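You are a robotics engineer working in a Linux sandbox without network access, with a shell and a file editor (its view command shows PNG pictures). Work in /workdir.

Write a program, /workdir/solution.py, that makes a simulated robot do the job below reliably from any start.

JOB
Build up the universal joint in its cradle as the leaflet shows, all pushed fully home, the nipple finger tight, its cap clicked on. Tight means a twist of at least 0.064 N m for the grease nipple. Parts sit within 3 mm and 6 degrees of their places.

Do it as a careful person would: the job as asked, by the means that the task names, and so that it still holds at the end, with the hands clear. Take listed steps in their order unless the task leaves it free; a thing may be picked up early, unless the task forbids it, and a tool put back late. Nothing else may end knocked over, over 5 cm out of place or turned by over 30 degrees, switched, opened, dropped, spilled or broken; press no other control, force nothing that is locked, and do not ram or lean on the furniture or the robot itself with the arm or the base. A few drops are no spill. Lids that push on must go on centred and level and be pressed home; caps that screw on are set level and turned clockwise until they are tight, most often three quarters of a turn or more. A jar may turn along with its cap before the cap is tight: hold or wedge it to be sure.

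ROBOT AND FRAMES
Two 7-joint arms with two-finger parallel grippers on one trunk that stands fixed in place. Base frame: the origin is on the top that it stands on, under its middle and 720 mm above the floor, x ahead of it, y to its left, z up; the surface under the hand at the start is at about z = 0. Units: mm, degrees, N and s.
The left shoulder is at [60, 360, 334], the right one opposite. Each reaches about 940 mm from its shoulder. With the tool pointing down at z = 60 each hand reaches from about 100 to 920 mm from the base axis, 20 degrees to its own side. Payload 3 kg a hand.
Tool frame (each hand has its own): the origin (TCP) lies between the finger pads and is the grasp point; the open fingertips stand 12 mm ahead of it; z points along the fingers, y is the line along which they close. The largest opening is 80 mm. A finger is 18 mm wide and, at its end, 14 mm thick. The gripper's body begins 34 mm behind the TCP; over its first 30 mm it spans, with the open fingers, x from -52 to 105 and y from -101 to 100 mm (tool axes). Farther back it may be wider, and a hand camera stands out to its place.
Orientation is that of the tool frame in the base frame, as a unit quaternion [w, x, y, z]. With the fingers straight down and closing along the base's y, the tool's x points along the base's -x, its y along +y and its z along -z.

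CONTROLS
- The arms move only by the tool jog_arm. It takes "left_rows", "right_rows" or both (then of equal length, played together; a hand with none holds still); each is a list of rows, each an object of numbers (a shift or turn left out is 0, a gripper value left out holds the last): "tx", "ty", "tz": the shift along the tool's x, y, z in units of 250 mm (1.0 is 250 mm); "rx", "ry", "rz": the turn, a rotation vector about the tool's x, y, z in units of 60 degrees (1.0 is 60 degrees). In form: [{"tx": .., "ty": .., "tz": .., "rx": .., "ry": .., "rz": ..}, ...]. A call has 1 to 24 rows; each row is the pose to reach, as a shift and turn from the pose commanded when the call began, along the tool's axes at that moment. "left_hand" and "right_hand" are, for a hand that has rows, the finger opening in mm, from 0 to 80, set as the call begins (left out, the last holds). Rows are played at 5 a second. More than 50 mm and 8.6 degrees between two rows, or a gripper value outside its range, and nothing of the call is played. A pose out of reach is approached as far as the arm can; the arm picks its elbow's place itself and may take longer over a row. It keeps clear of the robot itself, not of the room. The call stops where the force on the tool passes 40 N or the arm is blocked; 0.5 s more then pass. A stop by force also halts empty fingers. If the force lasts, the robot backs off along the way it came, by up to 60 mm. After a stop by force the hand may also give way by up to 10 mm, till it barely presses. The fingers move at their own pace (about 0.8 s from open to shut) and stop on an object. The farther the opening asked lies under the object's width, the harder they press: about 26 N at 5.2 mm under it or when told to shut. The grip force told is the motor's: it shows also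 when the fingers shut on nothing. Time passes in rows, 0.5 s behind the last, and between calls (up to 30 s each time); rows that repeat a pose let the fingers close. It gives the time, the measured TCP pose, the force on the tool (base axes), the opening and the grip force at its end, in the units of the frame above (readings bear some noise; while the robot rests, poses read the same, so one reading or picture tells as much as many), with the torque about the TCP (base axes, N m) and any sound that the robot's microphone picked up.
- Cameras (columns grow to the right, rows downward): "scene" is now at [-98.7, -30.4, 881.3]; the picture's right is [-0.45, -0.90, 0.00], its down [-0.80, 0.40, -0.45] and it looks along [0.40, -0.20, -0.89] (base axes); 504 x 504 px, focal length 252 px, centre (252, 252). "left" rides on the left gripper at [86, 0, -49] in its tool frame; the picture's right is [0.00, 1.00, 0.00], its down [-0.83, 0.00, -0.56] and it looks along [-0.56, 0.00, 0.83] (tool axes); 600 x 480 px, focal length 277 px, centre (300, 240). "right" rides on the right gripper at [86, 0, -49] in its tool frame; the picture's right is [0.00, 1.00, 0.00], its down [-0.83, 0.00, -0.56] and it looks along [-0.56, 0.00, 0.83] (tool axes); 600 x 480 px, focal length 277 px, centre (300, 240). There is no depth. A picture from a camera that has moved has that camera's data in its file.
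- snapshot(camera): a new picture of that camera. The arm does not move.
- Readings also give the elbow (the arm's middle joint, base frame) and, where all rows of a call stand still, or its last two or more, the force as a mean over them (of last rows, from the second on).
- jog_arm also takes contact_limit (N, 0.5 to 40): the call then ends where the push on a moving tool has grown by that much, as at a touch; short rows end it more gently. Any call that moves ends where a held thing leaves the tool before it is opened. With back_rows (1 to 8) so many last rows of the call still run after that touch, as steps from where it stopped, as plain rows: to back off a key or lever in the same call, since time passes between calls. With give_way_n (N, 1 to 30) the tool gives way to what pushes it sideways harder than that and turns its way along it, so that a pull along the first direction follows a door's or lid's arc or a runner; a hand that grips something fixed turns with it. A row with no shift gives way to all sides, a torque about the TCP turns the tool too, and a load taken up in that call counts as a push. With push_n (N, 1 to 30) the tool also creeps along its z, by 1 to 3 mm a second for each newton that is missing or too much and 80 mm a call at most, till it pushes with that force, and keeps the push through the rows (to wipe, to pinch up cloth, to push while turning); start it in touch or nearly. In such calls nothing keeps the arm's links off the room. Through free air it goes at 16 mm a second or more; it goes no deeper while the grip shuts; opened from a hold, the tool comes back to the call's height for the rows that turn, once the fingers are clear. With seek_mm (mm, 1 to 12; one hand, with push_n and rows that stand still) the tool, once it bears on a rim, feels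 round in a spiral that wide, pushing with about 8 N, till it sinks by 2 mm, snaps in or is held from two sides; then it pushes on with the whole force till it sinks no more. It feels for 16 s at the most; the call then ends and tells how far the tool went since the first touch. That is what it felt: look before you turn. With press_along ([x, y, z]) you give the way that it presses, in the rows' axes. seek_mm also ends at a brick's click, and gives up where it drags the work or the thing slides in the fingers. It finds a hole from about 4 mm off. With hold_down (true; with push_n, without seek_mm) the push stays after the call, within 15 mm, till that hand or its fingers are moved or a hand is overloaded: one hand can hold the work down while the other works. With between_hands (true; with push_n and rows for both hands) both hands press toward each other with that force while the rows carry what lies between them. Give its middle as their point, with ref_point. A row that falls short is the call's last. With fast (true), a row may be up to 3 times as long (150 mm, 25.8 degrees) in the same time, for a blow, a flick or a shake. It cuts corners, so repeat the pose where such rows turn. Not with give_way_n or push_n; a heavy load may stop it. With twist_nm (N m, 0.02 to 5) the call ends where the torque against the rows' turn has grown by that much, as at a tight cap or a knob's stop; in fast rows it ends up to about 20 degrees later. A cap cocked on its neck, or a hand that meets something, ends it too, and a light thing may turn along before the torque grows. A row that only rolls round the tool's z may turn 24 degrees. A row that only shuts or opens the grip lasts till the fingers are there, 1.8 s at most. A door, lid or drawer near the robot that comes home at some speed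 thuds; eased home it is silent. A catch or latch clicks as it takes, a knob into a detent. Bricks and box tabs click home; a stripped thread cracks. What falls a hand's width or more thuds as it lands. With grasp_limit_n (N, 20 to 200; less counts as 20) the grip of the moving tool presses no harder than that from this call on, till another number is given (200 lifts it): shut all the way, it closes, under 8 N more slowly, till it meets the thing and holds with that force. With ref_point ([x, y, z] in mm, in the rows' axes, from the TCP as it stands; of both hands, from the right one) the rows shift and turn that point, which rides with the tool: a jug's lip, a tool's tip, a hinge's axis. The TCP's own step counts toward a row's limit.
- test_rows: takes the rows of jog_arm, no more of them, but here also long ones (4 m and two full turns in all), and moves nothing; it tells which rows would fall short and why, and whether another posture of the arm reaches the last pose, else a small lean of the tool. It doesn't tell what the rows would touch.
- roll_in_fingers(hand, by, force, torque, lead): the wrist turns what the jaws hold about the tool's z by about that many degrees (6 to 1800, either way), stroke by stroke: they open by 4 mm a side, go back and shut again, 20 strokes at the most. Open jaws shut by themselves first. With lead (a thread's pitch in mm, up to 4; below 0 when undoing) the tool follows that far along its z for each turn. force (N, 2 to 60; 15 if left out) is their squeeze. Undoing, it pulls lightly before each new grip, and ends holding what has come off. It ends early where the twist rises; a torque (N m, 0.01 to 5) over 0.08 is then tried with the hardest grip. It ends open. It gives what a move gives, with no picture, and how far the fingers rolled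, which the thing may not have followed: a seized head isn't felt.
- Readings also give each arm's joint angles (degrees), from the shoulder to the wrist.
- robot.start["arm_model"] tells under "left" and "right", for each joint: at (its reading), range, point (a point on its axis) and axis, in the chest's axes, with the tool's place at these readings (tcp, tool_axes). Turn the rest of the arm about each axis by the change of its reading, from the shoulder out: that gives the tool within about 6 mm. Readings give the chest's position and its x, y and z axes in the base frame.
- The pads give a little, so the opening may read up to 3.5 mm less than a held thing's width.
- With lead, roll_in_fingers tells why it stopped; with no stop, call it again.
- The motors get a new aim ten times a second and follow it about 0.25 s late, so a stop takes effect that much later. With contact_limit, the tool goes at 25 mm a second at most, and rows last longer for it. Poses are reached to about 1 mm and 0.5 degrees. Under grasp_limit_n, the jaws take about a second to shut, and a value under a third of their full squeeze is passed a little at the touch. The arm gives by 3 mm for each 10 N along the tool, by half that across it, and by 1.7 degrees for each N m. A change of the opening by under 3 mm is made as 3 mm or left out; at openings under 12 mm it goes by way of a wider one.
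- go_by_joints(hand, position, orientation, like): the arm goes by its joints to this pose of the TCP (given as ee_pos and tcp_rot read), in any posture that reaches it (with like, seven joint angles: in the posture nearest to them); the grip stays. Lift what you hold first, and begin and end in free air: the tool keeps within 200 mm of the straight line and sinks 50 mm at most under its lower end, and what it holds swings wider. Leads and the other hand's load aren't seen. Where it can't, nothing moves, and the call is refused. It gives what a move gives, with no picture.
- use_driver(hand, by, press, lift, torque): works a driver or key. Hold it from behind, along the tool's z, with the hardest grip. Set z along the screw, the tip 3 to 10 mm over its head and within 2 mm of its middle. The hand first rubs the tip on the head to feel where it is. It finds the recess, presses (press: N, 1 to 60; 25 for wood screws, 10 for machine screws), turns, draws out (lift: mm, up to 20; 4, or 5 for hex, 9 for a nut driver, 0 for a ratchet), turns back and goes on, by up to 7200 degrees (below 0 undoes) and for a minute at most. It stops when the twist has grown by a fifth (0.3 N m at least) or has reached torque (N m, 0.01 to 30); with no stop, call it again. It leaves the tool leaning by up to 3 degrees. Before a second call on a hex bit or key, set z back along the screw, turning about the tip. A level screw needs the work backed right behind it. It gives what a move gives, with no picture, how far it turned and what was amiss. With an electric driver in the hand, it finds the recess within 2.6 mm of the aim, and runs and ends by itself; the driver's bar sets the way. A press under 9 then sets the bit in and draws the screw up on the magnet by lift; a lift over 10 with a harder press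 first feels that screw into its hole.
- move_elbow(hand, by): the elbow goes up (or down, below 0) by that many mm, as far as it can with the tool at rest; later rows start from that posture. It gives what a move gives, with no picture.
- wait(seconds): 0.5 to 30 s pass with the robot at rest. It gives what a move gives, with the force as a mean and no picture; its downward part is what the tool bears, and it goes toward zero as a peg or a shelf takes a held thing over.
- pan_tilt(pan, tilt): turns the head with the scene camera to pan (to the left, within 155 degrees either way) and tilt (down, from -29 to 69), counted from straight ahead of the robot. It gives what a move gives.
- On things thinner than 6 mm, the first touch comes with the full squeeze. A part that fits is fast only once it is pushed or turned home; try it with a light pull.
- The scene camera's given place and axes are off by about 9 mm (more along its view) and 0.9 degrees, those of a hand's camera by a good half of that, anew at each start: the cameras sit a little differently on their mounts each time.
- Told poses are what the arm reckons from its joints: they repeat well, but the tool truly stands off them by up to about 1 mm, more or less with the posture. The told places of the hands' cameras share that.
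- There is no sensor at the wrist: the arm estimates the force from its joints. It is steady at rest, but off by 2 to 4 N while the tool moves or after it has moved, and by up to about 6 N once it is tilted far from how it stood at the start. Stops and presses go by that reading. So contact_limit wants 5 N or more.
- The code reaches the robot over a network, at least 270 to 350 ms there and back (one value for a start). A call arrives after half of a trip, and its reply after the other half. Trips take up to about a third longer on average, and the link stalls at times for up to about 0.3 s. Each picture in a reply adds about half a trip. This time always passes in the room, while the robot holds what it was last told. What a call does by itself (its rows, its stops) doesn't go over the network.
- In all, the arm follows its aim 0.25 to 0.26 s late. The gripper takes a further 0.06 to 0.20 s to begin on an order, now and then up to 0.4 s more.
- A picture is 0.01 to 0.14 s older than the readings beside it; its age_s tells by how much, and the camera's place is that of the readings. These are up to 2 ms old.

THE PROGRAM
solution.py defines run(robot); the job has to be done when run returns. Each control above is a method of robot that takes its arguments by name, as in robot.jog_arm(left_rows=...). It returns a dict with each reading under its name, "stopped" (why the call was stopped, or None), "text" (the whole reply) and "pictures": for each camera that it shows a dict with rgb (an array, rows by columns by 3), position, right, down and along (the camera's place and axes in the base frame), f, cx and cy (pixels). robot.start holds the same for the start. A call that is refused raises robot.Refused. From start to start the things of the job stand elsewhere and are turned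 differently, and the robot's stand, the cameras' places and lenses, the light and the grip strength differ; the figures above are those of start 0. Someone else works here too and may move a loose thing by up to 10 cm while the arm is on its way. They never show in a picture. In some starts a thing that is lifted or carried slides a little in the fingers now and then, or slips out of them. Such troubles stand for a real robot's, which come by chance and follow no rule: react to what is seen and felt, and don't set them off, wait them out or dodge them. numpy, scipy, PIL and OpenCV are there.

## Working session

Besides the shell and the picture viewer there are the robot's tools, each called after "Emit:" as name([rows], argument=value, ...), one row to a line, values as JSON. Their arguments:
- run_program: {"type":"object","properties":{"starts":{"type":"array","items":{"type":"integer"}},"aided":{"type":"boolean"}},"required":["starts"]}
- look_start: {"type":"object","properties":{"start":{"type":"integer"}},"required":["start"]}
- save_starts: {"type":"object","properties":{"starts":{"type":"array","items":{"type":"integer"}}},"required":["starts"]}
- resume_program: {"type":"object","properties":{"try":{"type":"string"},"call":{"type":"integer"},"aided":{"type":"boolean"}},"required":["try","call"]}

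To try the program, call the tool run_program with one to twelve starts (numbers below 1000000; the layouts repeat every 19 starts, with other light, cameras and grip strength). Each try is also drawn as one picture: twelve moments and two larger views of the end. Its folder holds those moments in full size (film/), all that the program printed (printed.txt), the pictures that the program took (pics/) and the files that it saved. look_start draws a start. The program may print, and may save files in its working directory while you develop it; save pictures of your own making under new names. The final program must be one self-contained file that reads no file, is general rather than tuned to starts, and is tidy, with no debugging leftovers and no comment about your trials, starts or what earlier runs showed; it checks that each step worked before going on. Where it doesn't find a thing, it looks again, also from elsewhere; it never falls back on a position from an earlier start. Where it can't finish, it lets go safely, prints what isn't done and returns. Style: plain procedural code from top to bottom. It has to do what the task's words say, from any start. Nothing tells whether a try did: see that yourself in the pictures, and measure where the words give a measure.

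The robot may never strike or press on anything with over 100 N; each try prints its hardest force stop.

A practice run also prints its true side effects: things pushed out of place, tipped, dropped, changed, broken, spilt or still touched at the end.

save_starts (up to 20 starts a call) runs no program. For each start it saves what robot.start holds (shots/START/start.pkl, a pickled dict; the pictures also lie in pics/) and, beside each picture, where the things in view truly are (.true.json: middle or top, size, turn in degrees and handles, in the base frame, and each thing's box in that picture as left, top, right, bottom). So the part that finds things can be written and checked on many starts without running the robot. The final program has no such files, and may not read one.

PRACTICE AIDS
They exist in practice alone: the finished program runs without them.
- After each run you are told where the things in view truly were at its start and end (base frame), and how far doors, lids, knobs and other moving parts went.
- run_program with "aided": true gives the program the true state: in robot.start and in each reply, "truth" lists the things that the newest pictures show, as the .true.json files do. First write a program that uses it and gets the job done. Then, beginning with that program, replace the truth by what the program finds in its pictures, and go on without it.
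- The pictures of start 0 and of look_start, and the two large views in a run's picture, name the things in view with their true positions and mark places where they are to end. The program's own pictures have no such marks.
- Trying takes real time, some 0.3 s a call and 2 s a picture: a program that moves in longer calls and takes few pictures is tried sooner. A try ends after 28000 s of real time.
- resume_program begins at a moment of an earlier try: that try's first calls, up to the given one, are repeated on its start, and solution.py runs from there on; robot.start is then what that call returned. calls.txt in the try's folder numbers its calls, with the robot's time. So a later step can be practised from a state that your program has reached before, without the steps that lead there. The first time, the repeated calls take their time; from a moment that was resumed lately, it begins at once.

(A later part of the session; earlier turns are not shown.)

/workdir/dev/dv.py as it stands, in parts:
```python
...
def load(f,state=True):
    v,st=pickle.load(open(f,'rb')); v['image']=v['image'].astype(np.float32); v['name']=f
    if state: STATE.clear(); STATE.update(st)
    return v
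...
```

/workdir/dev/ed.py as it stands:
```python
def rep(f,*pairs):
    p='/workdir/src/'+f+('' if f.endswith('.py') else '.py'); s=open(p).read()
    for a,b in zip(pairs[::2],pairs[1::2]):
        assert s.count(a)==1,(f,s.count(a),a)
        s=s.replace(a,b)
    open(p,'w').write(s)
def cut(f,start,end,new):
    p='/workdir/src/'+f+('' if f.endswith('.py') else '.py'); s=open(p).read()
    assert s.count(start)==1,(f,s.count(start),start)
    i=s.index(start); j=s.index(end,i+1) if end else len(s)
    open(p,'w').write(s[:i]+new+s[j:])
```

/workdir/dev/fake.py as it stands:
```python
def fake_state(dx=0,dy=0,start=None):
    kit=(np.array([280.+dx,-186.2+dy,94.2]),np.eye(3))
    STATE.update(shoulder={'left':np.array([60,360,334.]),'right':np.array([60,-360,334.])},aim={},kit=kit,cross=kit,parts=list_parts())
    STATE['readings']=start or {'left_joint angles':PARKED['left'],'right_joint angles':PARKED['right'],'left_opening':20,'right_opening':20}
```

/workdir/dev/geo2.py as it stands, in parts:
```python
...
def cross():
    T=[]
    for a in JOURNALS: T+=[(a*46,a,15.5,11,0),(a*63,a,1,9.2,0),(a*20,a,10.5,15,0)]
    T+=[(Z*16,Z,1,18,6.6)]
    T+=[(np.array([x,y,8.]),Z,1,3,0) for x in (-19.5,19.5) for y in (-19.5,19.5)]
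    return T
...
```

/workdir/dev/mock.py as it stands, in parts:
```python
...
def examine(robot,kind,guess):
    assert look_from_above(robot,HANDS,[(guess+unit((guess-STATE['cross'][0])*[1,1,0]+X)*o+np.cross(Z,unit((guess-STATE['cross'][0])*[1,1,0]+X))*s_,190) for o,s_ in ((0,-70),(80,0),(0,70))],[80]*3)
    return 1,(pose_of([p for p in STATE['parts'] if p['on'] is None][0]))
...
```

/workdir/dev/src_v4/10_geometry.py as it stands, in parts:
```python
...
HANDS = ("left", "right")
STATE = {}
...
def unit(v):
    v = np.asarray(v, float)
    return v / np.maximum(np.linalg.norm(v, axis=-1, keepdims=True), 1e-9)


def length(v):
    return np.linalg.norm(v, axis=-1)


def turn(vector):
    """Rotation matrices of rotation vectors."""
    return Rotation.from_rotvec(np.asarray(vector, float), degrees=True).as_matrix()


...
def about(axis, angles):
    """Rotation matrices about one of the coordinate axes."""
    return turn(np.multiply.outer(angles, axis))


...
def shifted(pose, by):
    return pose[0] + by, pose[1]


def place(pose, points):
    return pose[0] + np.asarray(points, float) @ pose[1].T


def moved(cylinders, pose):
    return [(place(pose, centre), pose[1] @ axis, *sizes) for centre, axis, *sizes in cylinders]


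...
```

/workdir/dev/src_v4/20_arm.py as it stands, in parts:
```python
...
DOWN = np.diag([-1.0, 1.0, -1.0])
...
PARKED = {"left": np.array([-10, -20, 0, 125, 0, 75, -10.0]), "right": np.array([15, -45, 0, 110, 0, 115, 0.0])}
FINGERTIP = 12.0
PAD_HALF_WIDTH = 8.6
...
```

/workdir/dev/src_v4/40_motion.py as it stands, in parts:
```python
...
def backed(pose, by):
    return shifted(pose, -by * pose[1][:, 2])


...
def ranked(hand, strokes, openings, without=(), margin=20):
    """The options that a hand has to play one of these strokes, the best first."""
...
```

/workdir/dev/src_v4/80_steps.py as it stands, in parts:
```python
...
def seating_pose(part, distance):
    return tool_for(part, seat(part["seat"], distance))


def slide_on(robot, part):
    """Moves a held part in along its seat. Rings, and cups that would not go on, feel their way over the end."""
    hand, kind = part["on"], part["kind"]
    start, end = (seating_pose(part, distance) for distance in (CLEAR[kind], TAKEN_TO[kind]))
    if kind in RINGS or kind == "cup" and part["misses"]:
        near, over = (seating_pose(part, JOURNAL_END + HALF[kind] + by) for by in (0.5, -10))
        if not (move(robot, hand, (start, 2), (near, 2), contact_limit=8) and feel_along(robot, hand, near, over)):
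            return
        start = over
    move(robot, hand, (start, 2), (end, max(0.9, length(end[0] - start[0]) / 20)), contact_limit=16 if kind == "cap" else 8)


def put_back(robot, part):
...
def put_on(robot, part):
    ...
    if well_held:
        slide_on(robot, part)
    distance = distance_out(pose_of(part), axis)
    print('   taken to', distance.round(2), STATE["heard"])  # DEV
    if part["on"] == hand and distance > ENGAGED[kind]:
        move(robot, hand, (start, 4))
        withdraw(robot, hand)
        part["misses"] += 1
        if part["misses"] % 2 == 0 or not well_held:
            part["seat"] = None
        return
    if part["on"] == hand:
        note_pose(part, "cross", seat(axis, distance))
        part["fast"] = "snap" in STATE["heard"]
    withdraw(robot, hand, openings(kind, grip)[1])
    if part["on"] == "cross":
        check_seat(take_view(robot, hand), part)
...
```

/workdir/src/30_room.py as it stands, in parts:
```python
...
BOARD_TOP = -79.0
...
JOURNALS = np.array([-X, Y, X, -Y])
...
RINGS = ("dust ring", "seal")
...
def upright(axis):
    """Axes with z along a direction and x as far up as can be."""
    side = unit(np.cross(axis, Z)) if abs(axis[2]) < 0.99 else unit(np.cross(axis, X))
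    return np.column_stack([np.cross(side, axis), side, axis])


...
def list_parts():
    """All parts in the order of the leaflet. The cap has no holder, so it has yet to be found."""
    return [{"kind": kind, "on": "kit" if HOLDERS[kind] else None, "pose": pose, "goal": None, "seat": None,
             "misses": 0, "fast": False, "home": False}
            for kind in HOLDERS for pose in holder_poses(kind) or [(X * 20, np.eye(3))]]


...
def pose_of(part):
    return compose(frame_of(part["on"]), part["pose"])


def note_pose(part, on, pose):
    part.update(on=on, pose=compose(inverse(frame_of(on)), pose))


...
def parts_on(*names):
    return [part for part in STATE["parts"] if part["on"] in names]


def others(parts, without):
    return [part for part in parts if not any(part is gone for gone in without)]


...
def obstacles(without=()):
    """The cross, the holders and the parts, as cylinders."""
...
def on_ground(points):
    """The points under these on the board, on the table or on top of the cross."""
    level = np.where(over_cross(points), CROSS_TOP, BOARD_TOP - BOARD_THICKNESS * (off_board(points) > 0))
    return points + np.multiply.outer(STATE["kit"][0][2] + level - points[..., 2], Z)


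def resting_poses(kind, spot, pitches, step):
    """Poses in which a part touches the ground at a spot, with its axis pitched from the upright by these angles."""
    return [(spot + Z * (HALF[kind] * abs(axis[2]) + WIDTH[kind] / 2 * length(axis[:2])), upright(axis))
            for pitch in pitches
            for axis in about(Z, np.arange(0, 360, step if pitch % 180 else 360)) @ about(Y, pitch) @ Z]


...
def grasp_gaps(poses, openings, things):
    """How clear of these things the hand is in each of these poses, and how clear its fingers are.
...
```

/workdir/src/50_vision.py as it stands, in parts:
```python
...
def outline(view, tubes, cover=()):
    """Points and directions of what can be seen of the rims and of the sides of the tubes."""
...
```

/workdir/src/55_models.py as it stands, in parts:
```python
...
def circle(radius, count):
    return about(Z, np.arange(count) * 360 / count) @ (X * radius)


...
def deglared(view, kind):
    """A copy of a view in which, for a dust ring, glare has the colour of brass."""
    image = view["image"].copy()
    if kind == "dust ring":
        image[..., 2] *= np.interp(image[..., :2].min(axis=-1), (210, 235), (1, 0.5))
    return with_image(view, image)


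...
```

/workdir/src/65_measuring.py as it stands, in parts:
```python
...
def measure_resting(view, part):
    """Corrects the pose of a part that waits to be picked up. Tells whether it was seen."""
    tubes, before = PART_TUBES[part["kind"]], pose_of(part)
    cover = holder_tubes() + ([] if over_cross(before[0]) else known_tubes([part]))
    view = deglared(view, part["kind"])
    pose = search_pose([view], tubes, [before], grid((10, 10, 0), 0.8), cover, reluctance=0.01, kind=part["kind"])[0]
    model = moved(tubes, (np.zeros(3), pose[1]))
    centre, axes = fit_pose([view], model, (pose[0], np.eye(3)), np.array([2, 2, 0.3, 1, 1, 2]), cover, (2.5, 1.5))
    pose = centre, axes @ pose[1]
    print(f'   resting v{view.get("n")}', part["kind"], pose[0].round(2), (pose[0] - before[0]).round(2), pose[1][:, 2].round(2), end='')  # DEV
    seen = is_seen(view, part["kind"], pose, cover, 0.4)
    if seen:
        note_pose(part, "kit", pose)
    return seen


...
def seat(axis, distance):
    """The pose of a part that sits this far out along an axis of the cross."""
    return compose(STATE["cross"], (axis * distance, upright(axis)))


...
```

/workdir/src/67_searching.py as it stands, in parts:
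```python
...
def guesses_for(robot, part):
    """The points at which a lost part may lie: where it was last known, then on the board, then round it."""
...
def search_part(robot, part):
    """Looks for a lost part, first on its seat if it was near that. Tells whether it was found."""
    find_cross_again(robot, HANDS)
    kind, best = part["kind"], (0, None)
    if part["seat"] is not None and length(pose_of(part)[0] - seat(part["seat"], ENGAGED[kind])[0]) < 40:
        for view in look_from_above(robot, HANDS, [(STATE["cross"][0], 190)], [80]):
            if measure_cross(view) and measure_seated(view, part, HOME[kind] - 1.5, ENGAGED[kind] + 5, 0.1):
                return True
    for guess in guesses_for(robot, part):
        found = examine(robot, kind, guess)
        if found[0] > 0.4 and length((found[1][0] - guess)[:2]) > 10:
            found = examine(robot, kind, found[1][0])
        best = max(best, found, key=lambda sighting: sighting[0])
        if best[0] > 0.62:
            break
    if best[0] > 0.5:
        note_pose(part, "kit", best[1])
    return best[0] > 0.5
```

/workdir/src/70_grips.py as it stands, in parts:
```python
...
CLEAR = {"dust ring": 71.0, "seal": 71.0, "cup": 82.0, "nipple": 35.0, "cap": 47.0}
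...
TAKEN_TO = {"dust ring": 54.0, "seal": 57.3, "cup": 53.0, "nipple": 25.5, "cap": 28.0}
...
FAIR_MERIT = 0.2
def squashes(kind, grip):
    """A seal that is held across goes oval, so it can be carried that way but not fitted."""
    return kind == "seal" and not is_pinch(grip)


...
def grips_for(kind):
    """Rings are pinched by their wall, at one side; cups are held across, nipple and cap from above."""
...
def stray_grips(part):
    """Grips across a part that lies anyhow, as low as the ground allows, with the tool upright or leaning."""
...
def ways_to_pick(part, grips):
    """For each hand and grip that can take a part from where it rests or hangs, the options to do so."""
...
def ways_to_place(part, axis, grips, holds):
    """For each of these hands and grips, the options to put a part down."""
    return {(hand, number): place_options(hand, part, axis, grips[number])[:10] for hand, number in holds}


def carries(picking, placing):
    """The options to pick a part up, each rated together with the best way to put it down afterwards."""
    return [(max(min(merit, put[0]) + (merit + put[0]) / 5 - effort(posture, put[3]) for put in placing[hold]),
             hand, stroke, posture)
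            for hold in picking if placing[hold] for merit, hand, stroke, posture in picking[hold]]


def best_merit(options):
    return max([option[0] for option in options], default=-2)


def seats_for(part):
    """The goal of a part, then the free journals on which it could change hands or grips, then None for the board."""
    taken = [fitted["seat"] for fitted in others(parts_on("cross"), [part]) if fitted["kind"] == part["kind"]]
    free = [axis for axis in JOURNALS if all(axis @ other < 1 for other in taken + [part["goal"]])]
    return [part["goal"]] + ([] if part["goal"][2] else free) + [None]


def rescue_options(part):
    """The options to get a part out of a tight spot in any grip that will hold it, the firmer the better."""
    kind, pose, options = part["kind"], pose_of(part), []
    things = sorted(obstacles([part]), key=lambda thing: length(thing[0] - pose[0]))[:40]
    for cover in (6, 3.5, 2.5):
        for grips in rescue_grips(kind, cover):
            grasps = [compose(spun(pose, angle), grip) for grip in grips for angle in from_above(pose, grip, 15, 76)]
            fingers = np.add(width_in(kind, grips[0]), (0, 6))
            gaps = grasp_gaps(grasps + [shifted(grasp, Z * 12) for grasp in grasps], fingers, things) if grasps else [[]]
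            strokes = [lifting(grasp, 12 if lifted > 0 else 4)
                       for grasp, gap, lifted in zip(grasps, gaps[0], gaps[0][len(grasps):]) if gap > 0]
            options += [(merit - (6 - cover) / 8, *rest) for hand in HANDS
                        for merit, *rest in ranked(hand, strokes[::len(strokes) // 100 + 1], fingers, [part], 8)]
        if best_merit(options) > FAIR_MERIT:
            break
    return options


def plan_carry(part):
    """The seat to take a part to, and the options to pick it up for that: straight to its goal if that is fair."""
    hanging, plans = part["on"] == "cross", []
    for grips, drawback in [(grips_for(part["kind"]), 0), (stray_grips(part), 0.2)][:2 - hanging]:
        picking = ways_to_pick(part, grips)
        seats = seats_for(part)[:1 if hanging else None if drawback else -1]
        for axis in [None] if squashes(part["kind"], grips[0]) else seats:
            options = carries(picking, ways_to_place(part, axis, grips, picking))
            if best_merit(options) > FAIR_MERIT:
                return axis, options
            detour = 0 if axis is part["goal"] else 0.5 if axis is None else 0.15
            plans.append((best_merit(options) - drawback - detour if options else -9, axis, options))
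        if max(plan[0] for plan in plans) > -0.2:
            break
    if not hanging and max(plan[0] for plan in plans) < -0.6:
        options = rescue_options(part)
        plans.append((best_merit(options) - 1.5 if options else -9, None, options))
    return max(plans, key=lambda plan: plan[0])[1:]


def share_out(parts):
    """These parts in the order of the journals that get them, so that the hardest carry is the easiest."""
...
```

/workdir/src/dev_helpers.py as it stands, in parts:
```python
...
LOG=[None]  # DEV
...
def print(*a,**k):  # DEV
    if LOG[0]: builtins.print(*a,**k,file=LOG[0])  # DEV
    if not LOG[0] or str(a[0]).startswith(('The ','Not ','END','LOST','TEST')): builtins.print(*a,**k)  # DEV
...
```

```bash
cd /workdir; python3 - <<'EOF'
exec(open('/workdir/dev/ed.py').read())
cut('67_searching','    for guess in guesses_for(robot, part):','@@@' if 0 else None,'''    for guess in guesses_for(robot, part):
        found = examine(robot, kind, guess)
        if 0.45 < found[0] < (0.75 if length((found[1][0] - guess)[:2]) > 10 else 0.62):
            found = examine(robot, kind, found[1][0])
        best = max(best, found, key=lambda sighting: sighting[0])
        if best[0] > 0.62:
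            break
    if best[0] > 0.56:
        note_pose(part, "kit", best[1])
    return best[0] > 0.56
''')
rep('65_measuring','''    """Corrects the pose of a part that waits to be picked up. Tells whether it was seen."""
''','''    """Corrects the pose of a part that waits to be picked up. Tells whether it is there, as far as can be seen."""
''','''    view = deglared(view, part["kind"])
''','''    if len(outline(view, moved(tubes, before), cover)[0]) < 0.3 * len(outline(view, moved(tubes, before))[0]):
        return True
    view = deglared(view, part["kind"])
''')
rep('70_grips','''def rescue_options(part):''','''def onward_merit(part, axis):
    """How well a part that hung on this journal could be taken on to its goal."""
    hung = {**part, "on": "cross", "seat": axis, "pose": (axis * TAKEN_TO[part["kind"]], upright(axis))}
    grips = grips_for(part["kind"])
    picking = ways_to_pick(hung, grips)
    return best_merit(carries(picking, ways_to_place(hung, part["goal"], grips, picking)))


def rescue_options(part):''',
'''        seats = seats_for(part)[:1 if hanging else None if drawback else -1]
        for axis in [None] if squashes(part["kind"], grips[0]) else seats:
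            options = carries(picking, ways_to_place(part, axis, grips, picking))
''','''        seats = seats_for(part)[:None if drawback or hanging else -1]
        for axis in [None] if squashes(part["kind"], grips[0]) else seats:
            options = carries(picking, ways_to_place(part, axis, grips, picking))
            if options and axis is not None and axis is not part["goal"] and onward_merit(part, axis) < 0:
                continue
''',
'''    taken = [fitted["seat"] for fitted in others(parts_on("cross"), [part]) if fitted["kind"] == part["kind"]]
''','''    taken = [fitted["seat"] for fitted in parts_on("cross") if fitted["kind"] == part["kind"]]
''')
rep('80_steps','''    """Moves a held part in along its seat. Rings, and cups that would not go on, feel their way over the end."""
    hand, kind = part["on"], part["kind"]
    start, end = (seating_pose(part, distance) for distance in (CLEAR[kind], TAKEN_TO[kind]))
''','''    """Moves a held part in along its seat. Rings, and cups that would not go on, feel their way over the end.

    The camera cannot tell how far from it a ring is, so one that would not go on is tried farther and nearer.
    """
    hand, kind = part["on"], part["kind"]
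    if kind in RINGS:
        sight = unit(part["pose"][0] - STATE["mount"][hand][0])
        axis = part["pose"][1][:, 2]
        part = {**part, "pose": shifted(part["pose"], (sight - axis * (sight @ axis)) * (0, 2, -2)[part["misses"] % 3])}
    start, end = (seating_pose(part, distance) for distance in (CLEAR[kind], TAKEN_TO[kind]))
''','if part["misses"] % 2 == 0 or not well_held:','if part["misses"] % 3 == 0 or not well_held:')
EOF
sed -n '/^def plan_carry/,/^def share_out/p' src/70*; cat dev/mock_all.sh; cat dev/mock.py | head -50
```

```text
def plan_carry(part):
    """The seat to take a part to, and the options to pick it up for that: straight to its goal if that is fair."""
    hanging, plans = part["on"] == "cross", []
    for grips, drawback in [(grips_for(part["kind"]), 0), (stray_grips(part), 0.2)][:2 - hanging]:
        picking = ways_to_pick(part, grips)
        seats = seats_for(part)[:None if drawback or hanging else -1]
        for axis in [None] if squashes(part["kind"], grips[0]) else seats:
            options = carries(picking, ways_to_place(part, axis, grips, picking))
            if options and axis is not None and axis is not part["goal"] and onward_merit(part, axis) < 0:
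                continue
            if best_merit(options) > FAIR_MERIT:
                return axis, options
            detour = 0 if axis is part["goal"] else 0.5 if axis is None else 0.15
            plans.append((best_merit(options) - drawback - detour if options else -9, axis, options))
        if max(plan[0] for plan in plans) > -0.2:
            break
    if not hanging and max(plan[0] for plan in plans) < -0.6:
        options = rescue_options(part)
        plans.append((best_merit(options) - 1.5 if options else -9, None, options))
    return max(plans, key=lambda plan: plan[0])[1:]


def share_out(parts):
#!/bin/bash
cd /workdir
one(){ python3 dev/mock.py $@ > /tmp/mock_$1_$2.txt 2>&1; echo "layout $@: $(grep -a '   plan' /tmp/mock_$1_$2.txt | awk '{printf "%s%s ",($2=="None"?"D":""),$NF}') | $(grep -ac '^STEP' /tmp/mock_$1_$2.txt) steps; $(tail -3 /tmp/mock_$1_$2.txt | tr '\n' ' ' | cut -c1-110)"; }
(one 0 0 142 -248; one 50 0 -149 -131; one 0 -50 -14 -88; one 0 -150 0 79) & (one 50 -50 75 -114; one 0 -100 60 26; one 50 -100 67 -38); wait
# mock.py dx dy [capx capy] : runs the planning with a kinematic stand-in and no pictures
import sys,pickle,glob,time,os
for f in sorted(glob.glob('/workdir/src/[0-8]*.py'))+['/workdir/src/dev_helpers.py','/workdir/src/90_run.py']: exec(compile(open(f).read(),f,'exec'))
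np.set_printoptions(precision=2,suppress=True,linewidth=200)
A=[float(a) for a in sys.argv[1:] if a!='v']; VERBOSE[0]='v' in sys.argv
KIT=(np.array([280.+A[0],-186.2+A[1],94.2]),np.eye(3)); CAP=np.array(A[2:4] or [67,-38.])
class Mock:
    class Refused(Exception): pass
    def __init__(s):
        s.start=pickle.load(open('/workdir/shots/0/start.pkl','rb')); s.t=0; s.cpu=time.process_time(); s.think=0; s.hold=0
        s.q={h:np.array(s.start[h+'_joint angles']) for h in HANDS}; s.op={h:80. for h in HANDS}; s.cmd={}
    def reply(s,dt,**k):
        c=time.process_time()-s.cpu; s.think+=c; s.t+=dt+c
        if parts_on(*HANDS): s.hold+=dt+c
        r={'t':round(s.t,1),'stopped':None,'text':'',**k}
        for h in HANDS:
            p,R=s.cmd.get(h) or tool_at(h,s.q[h]); x,y,z,w=Rotation.from_matrix(R).as_quat()
            r.update({h+'_ee_pos':p.round(1).tolist(),h+'_tcp_rot':[w,x,y,z],h+'_opening':s.op[h],h+'_grip_force':20,h+'_wrist_force':[0,0,0],h+'_joint angles':s.q[h].tolist()})
        s.cpu=time.process_time(); return r
    def go_by_joints(s,hand,position,orientation,like):
        d=abs(np.array(like)-s.q[hand]).max(); s.q[hand]=np.array(like); s.cmd[hand]=None; return s.reply(1.2+d/45)
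    def test_rows(s,**k): s.t+=.35; return {'text':'ok'}
    def jog_arm(s,**k):
        t0=time.process_time()
        h='left' if 'left_rows' in k else 'right'; rows=k[h+'_rows']; assert 1<=len(rows)<=24
        base=s.cmd.get(h) or tool_at(h,s.q[h]); last=base; dt=.9
        for r in rows:
            p=compose(base,(np.array([r['tx'],r['ty'],r['tz']])*250,turn(np.array([r['rx'],r['ry'],r['rz']])*60)))
            d=length(p[0]-last[0]); assert d<=50 and length(turn_vector(p[1]@last[1].T))<=8.6; last=p
            dt+=max(.2,d/25 if 'contact_limit' in k else 0)
        Q=postures(h,last)
        if len(Q): s.q[h]=Q[length(Q-s.q[h]).argmin()]
        else: print('OUT OF REACH',last[0])
        s.cmd[h]=last; o=k.get(h+'_hand'); extra={}
        if o is not None:
            near=[p for p in parts_on('kit','cross') if length(pose_of(p)[0]-last[0])<30 and not p['home']]
            s.op[h]=max(o,width_in(near[0]['kind'],compose(inverse(pose_of(near[0])),last))-.7) if near else o
        if k.get('contact_limit')==16: extra['heard']='snap'
        s.cpu+=time.process_time()-t0
        return s.reply(dt,**extra)
    def roll_in_fingers(s,hand,**k):
        s.cmd[hand]=shifted(s.cmd[hand],-Z*2.5); return s.reply(90,stopped='torque asked')
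R=Mock()
def take_view(robot,camera): R.t+=.5; PICS[0]+=1; return {'camera':camera}
PICS=[0]
def find_kit(robot):
    STATE['kit']=STATE['cross']=KIT; STATE['level']=94.2
    for hand in HANDS[::-1]:
        centre, own_side = STATE["cross"][0], -Y @ MIRROR[hand]
        targets = [(centre + own_side * 70, 350), (centre, 250), (centre + X * 45, 200), (centre - own_side * 35, 185)]
```

```bash
cd /workdir; python3 - <<'EOF'
exec(open('/workdir/dev/ed.py').read())
cut('70_grips','def plan_carry(part):','def share_out(parts):','''def plan_carry(part):
    """The seat to take a part to, and the options to pick it up for that: straight to its goal if that is fair."""
    hanging, plans = part["on"] == "cross", []
    for grips, drawback in [(grips_for(part["kind"]), 0), (stray_grips(part), 0.2)][:2 - hanging]:
        picking = ways_to_pick(part, grips)
        seats = seats_for(part)[:None if drawback or hanging else -1]
        for axis in [None] if squashes(part["kind"], grips[0]) else seats:
            options = carries(picking, ways_to_place(part, axis, grips, picking))
            merit, detour = best_merit(options), 0 if axis is part["goal"] else 0.5 if axis is None else 0.15
            if options and detour and axis is not None:
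                merit = min(merit, onward_merit(part, axis))
            if merit > FAIR_MERIT - 0.4 * (hanging and not detour):
                return axis, options
            plans.append((merit - drawback - detour if merit > -2 else -9, axis, options))
        if max(plan[0] for plan in plans) > -0.2:
            break
    if not hanging and max(plan[0] for plan in plans) < -0.6:
        options = rescue_options(part)
        plans.append((best_merit(options) - 1.5 if options else -9, None, options))
    return max(plans, key=lambda plan: plan[0])[1:]


''')
EOF
dev/mock_all.sh; cat dev/t_cover.py
```

```text
layout 50 -50 75 -114: 1.07 1.16 1.15 1.15 1.14 1.26 1.27 1.27 1.0 0.29 0.98 0.81 1.03 1.07  | 38 steps; The universal joint is built up. END 779.3 calls 287 think 24.714885558999995 hold 235.97976672599836 pics 92 
layout 0 0 142 -248: 1.08 1.18 1.16 1.17 1.15 1.09 1.23 1.28 0.41 0.53 0.41 0.81 1.26 0.92  | 38 steps; The universal joint is built up. END 774.0 calls 283 think 27.45467083500001 hold 240.8660953854124 pics 92 
layout 0 -100 60 26: 1.06 1.16 1.16 1.15 1.14 1.27 1.28 1.27 0.79 0.86 0.27 0.81 0.96 0.94  | 38 steps; The universal joint is built up. END 822.0 calls 304 think 24.814583952999985 hold 240.07835230851535 pics 96 
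layout 50 0 -149 -131: 1.08 1.17 1.21 1.15 1.14 1.17 1.3 1.27 1.1 0.94 0.86 0.8 1.13 -0.3  | 38 steps; The universal joint is built up. END 814.2 calls 306 think 27.651809712000034 hold 235.94078807603324 pics 92 
layout 50 -100 67 -38: 1.06 1.16 1.15 1.14 1.12 1.26 1.26 1.25 0.61 0.46 0.95 0.85 0.94 0.94  | 38 steps; The universal joint is built up. END 806.7 calls 307 think 22.808612894000042 hold 236.27327327839794 pics 92 
layout 0 -50 -14 -88: 1.07 1.16 1.16 1.17 1.16 1.27 1.3 1.25 -0.19 1.13 0.6 0.41 0.65 1.12 -0.04  | 40 steps; The universal joint is built up. END 870.7 calls 329 think 37.56796173700002 hold 255.545062143488 pics 96 
layout 0 -150 0 79: 0.59 1.15 1.15 1.15 0.6 1.26 1.25 1.23 -0.05 1.12 0.9 0.5 0.84 0.89 0.82  | 40 steps; The universal joint is built up. END 902.2 calls 346 think 31.884812312 hold 253.7289505605736 pics 100 
# t_cover.py kind n seed : random stray poses -> is there a plan?
exec(open('/workdir/dev/dv.py').read())
kind=sys.argv[1]; n=int(sys.argv[2]); rng=np.random.default_rng(int(sys.argv[3]))
load('/workdir/runs/026_start19/v025.pkl'); LOG[0]=open('/dev/null','w')
for h in HANDS: STATE['readings'][h+'_joint angles']=PARKED[h].tolist()
LAY=[(0,0),(50,0),(0,-50),(50,-50),(36,-72),(50,-100),(36,-122)]
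K=list(HOME); res=[]; RES=[None]; ro=rescue_options
def rescue_options(p): RES[0]=ro(p); return RES[0]
for it in range(n):
    dx,dy=LAY[rng.integers(7)]
    STATE['kit']=STATE['cross']=(np.array([280.+dx,-186.2+dy,94.2]),np.eye(3)); STATE['parts']=list_parts()
    j=rng.integers(4)
    for k in K[:K.index(kind)+1]:
        ps=[p for p in STATE['parts'] if p['kind']==k]
        order=rng.permutation(len(ps))
        for i,(o,ax) in enumerate(zip(order,JOURNALS if len(ps)>1 else [Z])):
            p=ps[o]; p['goal']=ax
            if k==kind and (i==j or len(ps)==1): part=p; break
            p['seat']=ax; p['home']=True; note_pose(p,'cross',seat(ax,HOME[k]))
    pitch=float(sys.argv[4]) if len(sys.argv)>4 else {'dust ring':0,'seal':0,'cup':rng.choice([0,90,180]),'nipple':rng.choice([80,100]),'cap':rng.choice([0,90,180])}[kind]
    while True:
        xy=rng.uniform([-150,-260],[200,260])
        poses=resting_poses(kind,on_ground(place(STATE['kit'],[*xy,0])),[pitch],5); pose=poses[rng.integers(len(poses))]
        balls=(place(pose,circle(max(RADIUS[kind]-HALF[kind],0),8))[None],np.full(8,min(HALF[kind],RADIUS[kind])))
        ob=off_board(pose[0])
        if cylinder_gap(balls,obstacles([part]))[0]>0 and (ob==0 or ob>RADIUS[kind]): break
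    note_pose(part,'kit',pose); t=time.time()
    STATE["tried"]=[]; RES[0]=None; axis,options=plan_carry(part)
    how="NONE" if not options else "rescue" if options is RES[0] else 'goal' if axis is part['goal'] else 'down' if axis is None else 'relay'
    res.append(how)
    builtins.print(kind,(dx,dy),xy.round(),'pitch',pitch,'ax',pose[1][:,2].round(1),'goal',part['goal'],how,len(options),round(best_merit(options),2),'t',round(time.time()-t,1),flush=True)
builtins.print({h:res.count(h) for h in set(res)})
```

```bash
cd /workdir; cat dev/t_map.py; (time python3 dev/t_map.py 50 -50 > /tmp/map1.txt) 2>&1 | grep real & python3 dev/t_map.py 0 0 > /tmp/map2.txt; wait; paste /tmp/map1.txt /tmp/map2.txt
```

```text
# t_map.py dx dy : where can a flat ring be picked at all
exec(open('/workdir/dev/dv.py').read())
dx,dy=map(float,sys.argv[1:3]); kind=sys.argv[3] if len(sys.argv)>3 else 'dust ring'; pitch=float(sys.argv[4]) if len(sys.argv)>4 else 0
load('/workdir/runs/026_start19/v025.pkl'); LOG[0]=open('/dev/null','w'); STATE['tried']=[]
for h in HANDS: STATE['readings'][h+'_joint angles']=PARKED[h].tolist()
STATE['kit']=STATE['cross']=(np.array([280.+dx,-186.2+dy,94.2]),np.eye(3)); STATE['parts']=list_parts()
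part=[p for p in STATE['parts'] if p['kind']==kind][0]
builtins.print('layout',dx,dy,' y from 100 to -260')
for x in range(80,-170,-20):
    row=''
    for y in range(100,-261,-20):
        pose=resting_poses(kind,on_ground(place(STATE['kit'],[x,y,0])),[pitch],90)[0]
        balls=(place(pose,circle(max(RADIUS[kind]-HALF[kind],0),8))[None],np.full(8,min(HALF[kind],RADIUS[kind]))); ob=off_board(pose[0])
        if over_cross(pose[0]) or not(cylinder_gap(balls,obstacles([part]))[0]>0 and (ob==0 or ob>RADIUS[kind])): row+='# '; continue
        note_pose(part,'kit',pose); things=obstacles([part]); c='G'
        if x>=0 and y>=60 or x>=60 and abs(y)>80: row+='  '; continue
        for cover in (3.5,2.5):
            grips=rescue_grips(kind,cover)[0]
            grasps=[compose(spun(pose,a),g) for g in grips for a in from_above(pose,g,15,76)]
            fingers=np.add(width_in(kind,grips[0]),(0,6)); gaps=grasp_gaps(grasps,fingers,things)[0]
            for g in [g for g,gap in zip(grasps,gaps) if gap>0]:
                if c=='G': c='R'
                if any(ranked(h,[lifting(g,4)],fingers,[part],8) for h in HANDS): c='.'; break
            if c=='.': break
        row+=c+' '
    builtins.print(f'{x:5d}',row,flush=True)
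real	1m3.361s
layout 50.0 -50.0  y from 100 to -260	layout 0.0 0.0  y from 100 to -260
   80       . . . . . . .     # #           	   80       . . . . . . .     # #           
   60       . . # . . . .                   	   60       . . . . . . .                   
   40       # # # # # . . . # # # # # # # # 	   40       # # # # # . . . # # # # # # # # 
   20       # # # # # . . . # # # # # # # # 	   20       # # # # # . . . # # # # # # # # 
    0     # # # # # # # . . # # # # # # # # 	    0       # # # # # . . . # # # # # # # # 
  -20 . . . # # # # # . . . . . . . . . . . 	  -20 . . . # # # # # . . . . . . . . . . . 
  -40 . . . # # # # # . . . # # # # # # # # 	  -40 . . . # # # # # . . . # # # # # # # # 
  -60 . . . . . # R . . . . # # # # # # # # 	  -60 . . . . . # . R R . . # # # # # # # # 
  -80 . . . . . . . R . . . # # # # # # # # 	  -80 . . . . . . . R R . . # # # # # # # # 
 -100 . . . . . . . . . . . . # # . . # # . 	 -100 . . . . . . . . . R . . # # R . # # . 
 -120 . . . . . . . . . . . . . . . . . . . 	 -120 . . . . . . . . . . . R R R R R R . . 
 -140 . . . . . . . . . . . . . . . . . . . 	 -140 . . . . . . . . R R R R R R R R R R R 
 -160 . . . . . . . . . R R R R R R . . . . 	 -160 . . . . . . . . . R R R R R R R R R R 
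```

```bash
cd /workdir; cat > dev/t_poke.py <<'EOF'
# t_poke.py dx dy kind: near the cradle and the base: plan now (g = ordinary, r = rescue), poke possible (p), nothing (X)
exec(open('/workdir/dev/dv.py').read())
dx,dy=map(float,sys.argv[1:3]); kind='dust ring'
load('/workdir/runs/026_start19/v025.pkl'); LOG[0]=open('/dev/null','w'); STATE['tried']=[]
for h in HANDS: STATE['readings'][h+'_joint angles']=PARKED[h].tolist()
STATE['kit']=STATE['cross']=(np.array([280.+dx,-186.2+dy,94.2]),np.eye(3)); STATE['parts']=list_parts()
part=[p for p in STATE['parts'] if p['kind']==kind][0]; part['goal']=JOURNALS[1]
def pokes(part):
    centre,axes=pose_of(part); things=sorted(obstacles([part]), key=lambda thing: length(thing[0] - centre))[:40]; out=[]
    tools=[about(Z,yaw)@DOWN@about(Y,pitch)@about(X,roll) for yaw in range(0,360,15) for pitch in range(-70,71,10) for roll in (-30,-15,0,15,30)]
    rim=place((centre,axes),circle(16,12)+Z*2.5*np.sign(axes[2,2]))
    for opening in (0,80):
        corners=np.array(list(itertools.product((-PAD_HALF_WIDTH,0,PAD_HALF_WIDTH),np.outer((-1,1),(opening/2,opening/2+14)).ravel(),[FINGERTIP])))
        poses=[]
        for R in tools:
            c=corners@R.T; low=c[c[:,2]<c[:,2].min()+.5]; back=-R[:,2]*[1,1,0]
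            for tip in low[[0,-1]]:
                poses.append((rim[(rim@(back-tip*[1,1,0]/200)).argmax()]-tip,R))
        gaps=np.concatenate([grasp_gaps(poses[k:k+500],[opening],things)[0] for k in range(0,len(poses),500)])
        good=[p for p,g in zip(poses,gaps) if g>0]; good=good[::len(good)//150+1]
        n=0
        for p in good:
            if any(ranked(h,[[backed(p,60),p]],[opening],[part],8) for h in HANDS): n+=1
            if n>2: break
        out.append((int((gaps>0).sum()),n))
    return out
for r,tilt,h in ((54,10,6),(46,0,8.5)):
    for a in range(0,360,30):
        d=about(Z,a)@X; pose=(place(STATE['kit'],d*r+Z*(BOARD_TOP+h)),upright(turn(np.cross(Z,d)*tilt)@Z)); note_pose(part,'kit',pose)
        t=time.time(); axis,options=plan_carry(part); t1=time.time()
        builtins.print((dx,dy),r,a,len(options),round(best_merit(options),2),'' if options else pokes(part),round(t1-t),round(time.time()-t1),flush=True)
for x,y in ((-60,-40),(-60,-60),(-80,-40),(-80,-60),(-100,-80),(-100,-160),(-100,-140),(-140,-100),(-140,-160),(-140,-220),(-160,-140)):
    note_pose(part,'kit',resting_poses(kind,on_ground(place(STATE['kit'],[x,y,0])),[0],90)[0]); t=time.time(); axis,options=plan_carry(part); t1=time.time()
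    builtins.print((dx,dy),(x,y),len(options),round(best_merit(options),2),'' if options else pokes(part),round(t1-t),round(time.time()-t1),flush=True)
EOF
python3 dev/t_poke.py 50 -50 > /tmp/map1.txt & python3 dev/t_poke.py 0 0 > /tmp/map2.txt; wait; paste /tmp/map1.txt /tmp/map2.txt | column -t -s $'\t'
```

```text
bash: column: command not found
```

```bash
cd /workdir; pr -m -t -w 130 /tmp/map1.txt /tmp/map2.txt
```

```text
(50.0, -50.0) 54 0 51 -0.09  2 0				 (0.0, 0.0) 54 0 61 -0.09  2 0
(50.0, -50.0) 54 30 6 0.46  0 0					 (0.0, 0.0) 54 30 6 0.47  0 0
(50.0, -50.0) 54 60 6 0.17  1 0					 (0.0, 0.0) 54 60 6 0.18  1 0
(50.0, -50.0) 54 90 0 -2 [(59, 3), (180, 3)] 1 1		 (0.0, 0.0) 54 90 0 -2 [(59, 3), (180, 3)] 1 1
(50.0, -50.0) 54 120 48 0.13  2 0				 (0.0, 0.0) 54 120 6 0.27  1 0
(50.0, -50.0) 54 150 6 0.02  1 0				 (0.0, 0.0) 54 150 6 -0.37  1 0
(50.0, -50.0) 54 180 11 -0.39  2 0				 (0.0, 0.0) 54 180 8 -0.95  2 0
(50.0, -50.0) 54 210 0 -2 [(94, 3), (251, 3)] 2 1		 (0.0, 0.0) 54 210 0 -2 [(94, 3), (251, 3)] 1 1
(50.0, -50.0) 54 240 6 -0.94  2 0				 (0.0, 0.0) 54 240 0 -2 [(53, 3), (157, 3)] 1 2
(50.0, -50.0) 54 270 0 -2 [(51, 3), (144, 3)] 2 1		 (0.0, 0.0) 54 270 0 -2 [(51, 3), (144, 3)] 1 1
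(50.0, -50.0) 54 300 3 0.25  0 0				 (0.0, 0.0) 54 300 3 -0.01  0 0
(50.0, -50.0) 54 330 3 0.38  0 0				 (0.0, 0.0) 54 330 3 0.4  0 0
(50.0, -50.0) 46 0 0 -2 [(205, 3), (314, 3)] 2 1		 (0.0, 0.0) 46 0 0 -2 [(205, 3), (314, 3)] 1 1
(50.0, -50.0) 46 30 12 0.57  1 0				 (0.0, 0.0) 46 30 12 0.53  0 0
(50.0, -50.0) 46 60 12 0.21  1 0				 (0.0, 0.0) 46 60 12 0.22  1 0
(50.0, -50.0) 46 90 0 -2 [(65, 3), (135, 3)] 2 1		 (0.0, 0.0) 46 90 0 -2 [(65, 3), (135, 3)] 2 1
(50.0, -50.0) 46 120 6 0.14  1 0				 (0.0, 0.0) 46 120 6 0.11  1 0
(50.0, -50.0) 46 150 12 0.15  2 0				 (0.0, 0.0) 46 150 12 -0.03  2 0
(50.0, -50.0) 46 180 0 -2 [(193, 3), (234, 3)] 2 1		 (0.0, 0.0) 46 180 0 -2 [(193, 3), (234, 3)] 2 1
(50.0, -50.0) 46 210 5 -1.18  2 0				 (0.0, 0.0) 46 210 0 -2 [(131, 3), (212, 3)] 3 2
(50.0, -50.0) 46 240 8 -0.54  2 0				 (0.0, 0.0) 46 240 0 -2 [(65, 3), (152, 3)] 3 2
(50.0, -50.0) 46 270 0 -2 [(57, 3), (118, 3)] 2 1		 (0.0, 0.0) 46 270 0 -2 [(57, 3), (118, 3)] 2 2
(50.0, -50.0) 46 300 6 0.24  0 0				 (0.0, 0.0) 46 300 6 0.09  2 0
(50.0, -50.0) 46 330 3 0.24  0 0				 (0.0, 0.0) 46 330 3 0.16  1 0
(50.0, -50.0) (-60, -40) 8 -1.0	 2 0				 (0.0, 0.0) (-60, -40) 0 -2 [(112, 3), (362, 3)] 3 2
(50.0, -50.0) (-60, -60) 12 -0.12  2 0				 (0.0, 0.0) (-60, -60) 0 -2 [(143, 3), (372, 3)] 4 3
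(50.0, -50.0) (-80, -40) 0 -2 [(183, 3), (508, 3)] 2 2		 (0.0, 0.0) (-80, -40) 0 -2 [(185, 3), (508, 3)] 3 2
(50.0, -50.0) (-80, -60) 27 0.03  3 0				 (0.0, 0.0) (-80, -60) 0 -2 [(207, 3), (484, 3)] 3 2
(50.0, -50.0) (-100, -80) 7 0.19  1 0				 (0.0, 0.0) (-100, -80) 0 -2 [(380, 3), (835, 3)] 4 2
(50.0, -50.0) (-100, -160) 12 0.04  2 0				 (0.0, 0.0) (-100, -160) 0 -2 [(589, 0), (1032, 3)] 4 3
(50.0, -50.0) (-100, -140) 12 0.31  1 0				 (0.0, 0.0) (-100, -140) 12 -0.9  3 0
(50.0, -50.0) (-140, -100) 3 -0.57  3 0				 (0.0, 0.0) (-140, -100) 0 -2 [(270, 0), (604, 3)] 3 3
(50.0, -50.0) (-140, -160) 10 -0.6  3 0				 (0.0, 0.0) (-140, -160) 0 -2 [(211, 0), (528, 0)] 3 2
(50.0, -50.0) (-140, -220) 12 -0.62  3 0			 (0.0, 0.0) (-140, -220) 0 -2 [(159, 0), (519, 1)] 2 2
(50.0, -50.0) (-160, -140) 0 -2 [(290, 2), (774, 3)] 5 3	 (0.0, 0.0) (-160, -140) 0 -2 [(290, 0), (774, 0)] 4 3
```

```bash
cd /workdir; ls src dev; wc -l src/*; cat dev/build.sh
```

```text
dev:
ba.py
build.sh
cal_left0.pkl
cmp.sh
dv.py
e1.py
ed.py
edge.py
embed.py
ex.pkl
exp.sh
fake.py
geo2.py
geo_cross.py
geo_fing.py
ik.py
kin.py
layouts.py
lg.sh
lib0.py
lib1.py
mock.py
mock_all.sh
mont.py
mount0.pkl
show.py
sl.sh
src_v1
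src_v2
src_v3
src_v4
t.py
t_c2.py
t_c3.py
t_cal.py
t_cap.py
t_cap2.py
t_cap3.py
t_cap4.py
t_col.py
t_col2.py
t_cover.py
t_cups.py
t_dbg.py
t_ex.py
t_fing.py
t_held.py
t_kit.py
t_lens.py
t_loose.py
t_map.py
t_models.py
t_models2.py
t_models3.py
t_models4.py
t_mouth.py
t_paint.py
t_poke.py
t_probe.py
t_share.py
t_slot.py
t_spot.py
t_spot2.py
t_spot3.py
t_spotcup.py
t_steel.py
t_wb.py
x.py
x_drop.py
x_probe.py
x_probe2.py
x_rand.py
x_run_rand.py
x_short.py
x_tol.py

src:
10_geometry.py
20_arm.py
30_room.py
40_motion.py
50_vision.py
55_models.py
60_finding.py
65_measuring.py
67_searching.py
70_grips.py
80_steps.py
90_run.py
dev_helpers.py
   75 src/10_geometry.py
  127 src/20_arm.py
  188 src/30_room.py
  251 src/40_motion.py
  228 src/50_vision.py
  108 src/55_models.py
  115 src/60_finding.py
  119 src/65_measuring.py
  129 src/67_searching.py
  256 src/70_grips.py
  313 src/80_steps.py
   48 src/90_run.py
   45 src/dev_helpers.py
 2002 total
#!/bin/bash
# dev/build.sh [final] [extra.py]
cd /workdir
if [ "$1" = final ]; then
  cat src/[0-9]*.py | grep -v '# DEV$' | python3 -c "
import sys,re
s=sys.stdin.read()
s=re.sub(r'\n{4,}','\n\n\n',s).rstrip('\n')+'\n'
open('solution.py','w').write(s)"
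else
  cat src/[0-8]*.py src/dev_helpers.py src/9*.py $1 > solution.py
fi
python3 -m py_compile solution.py
```

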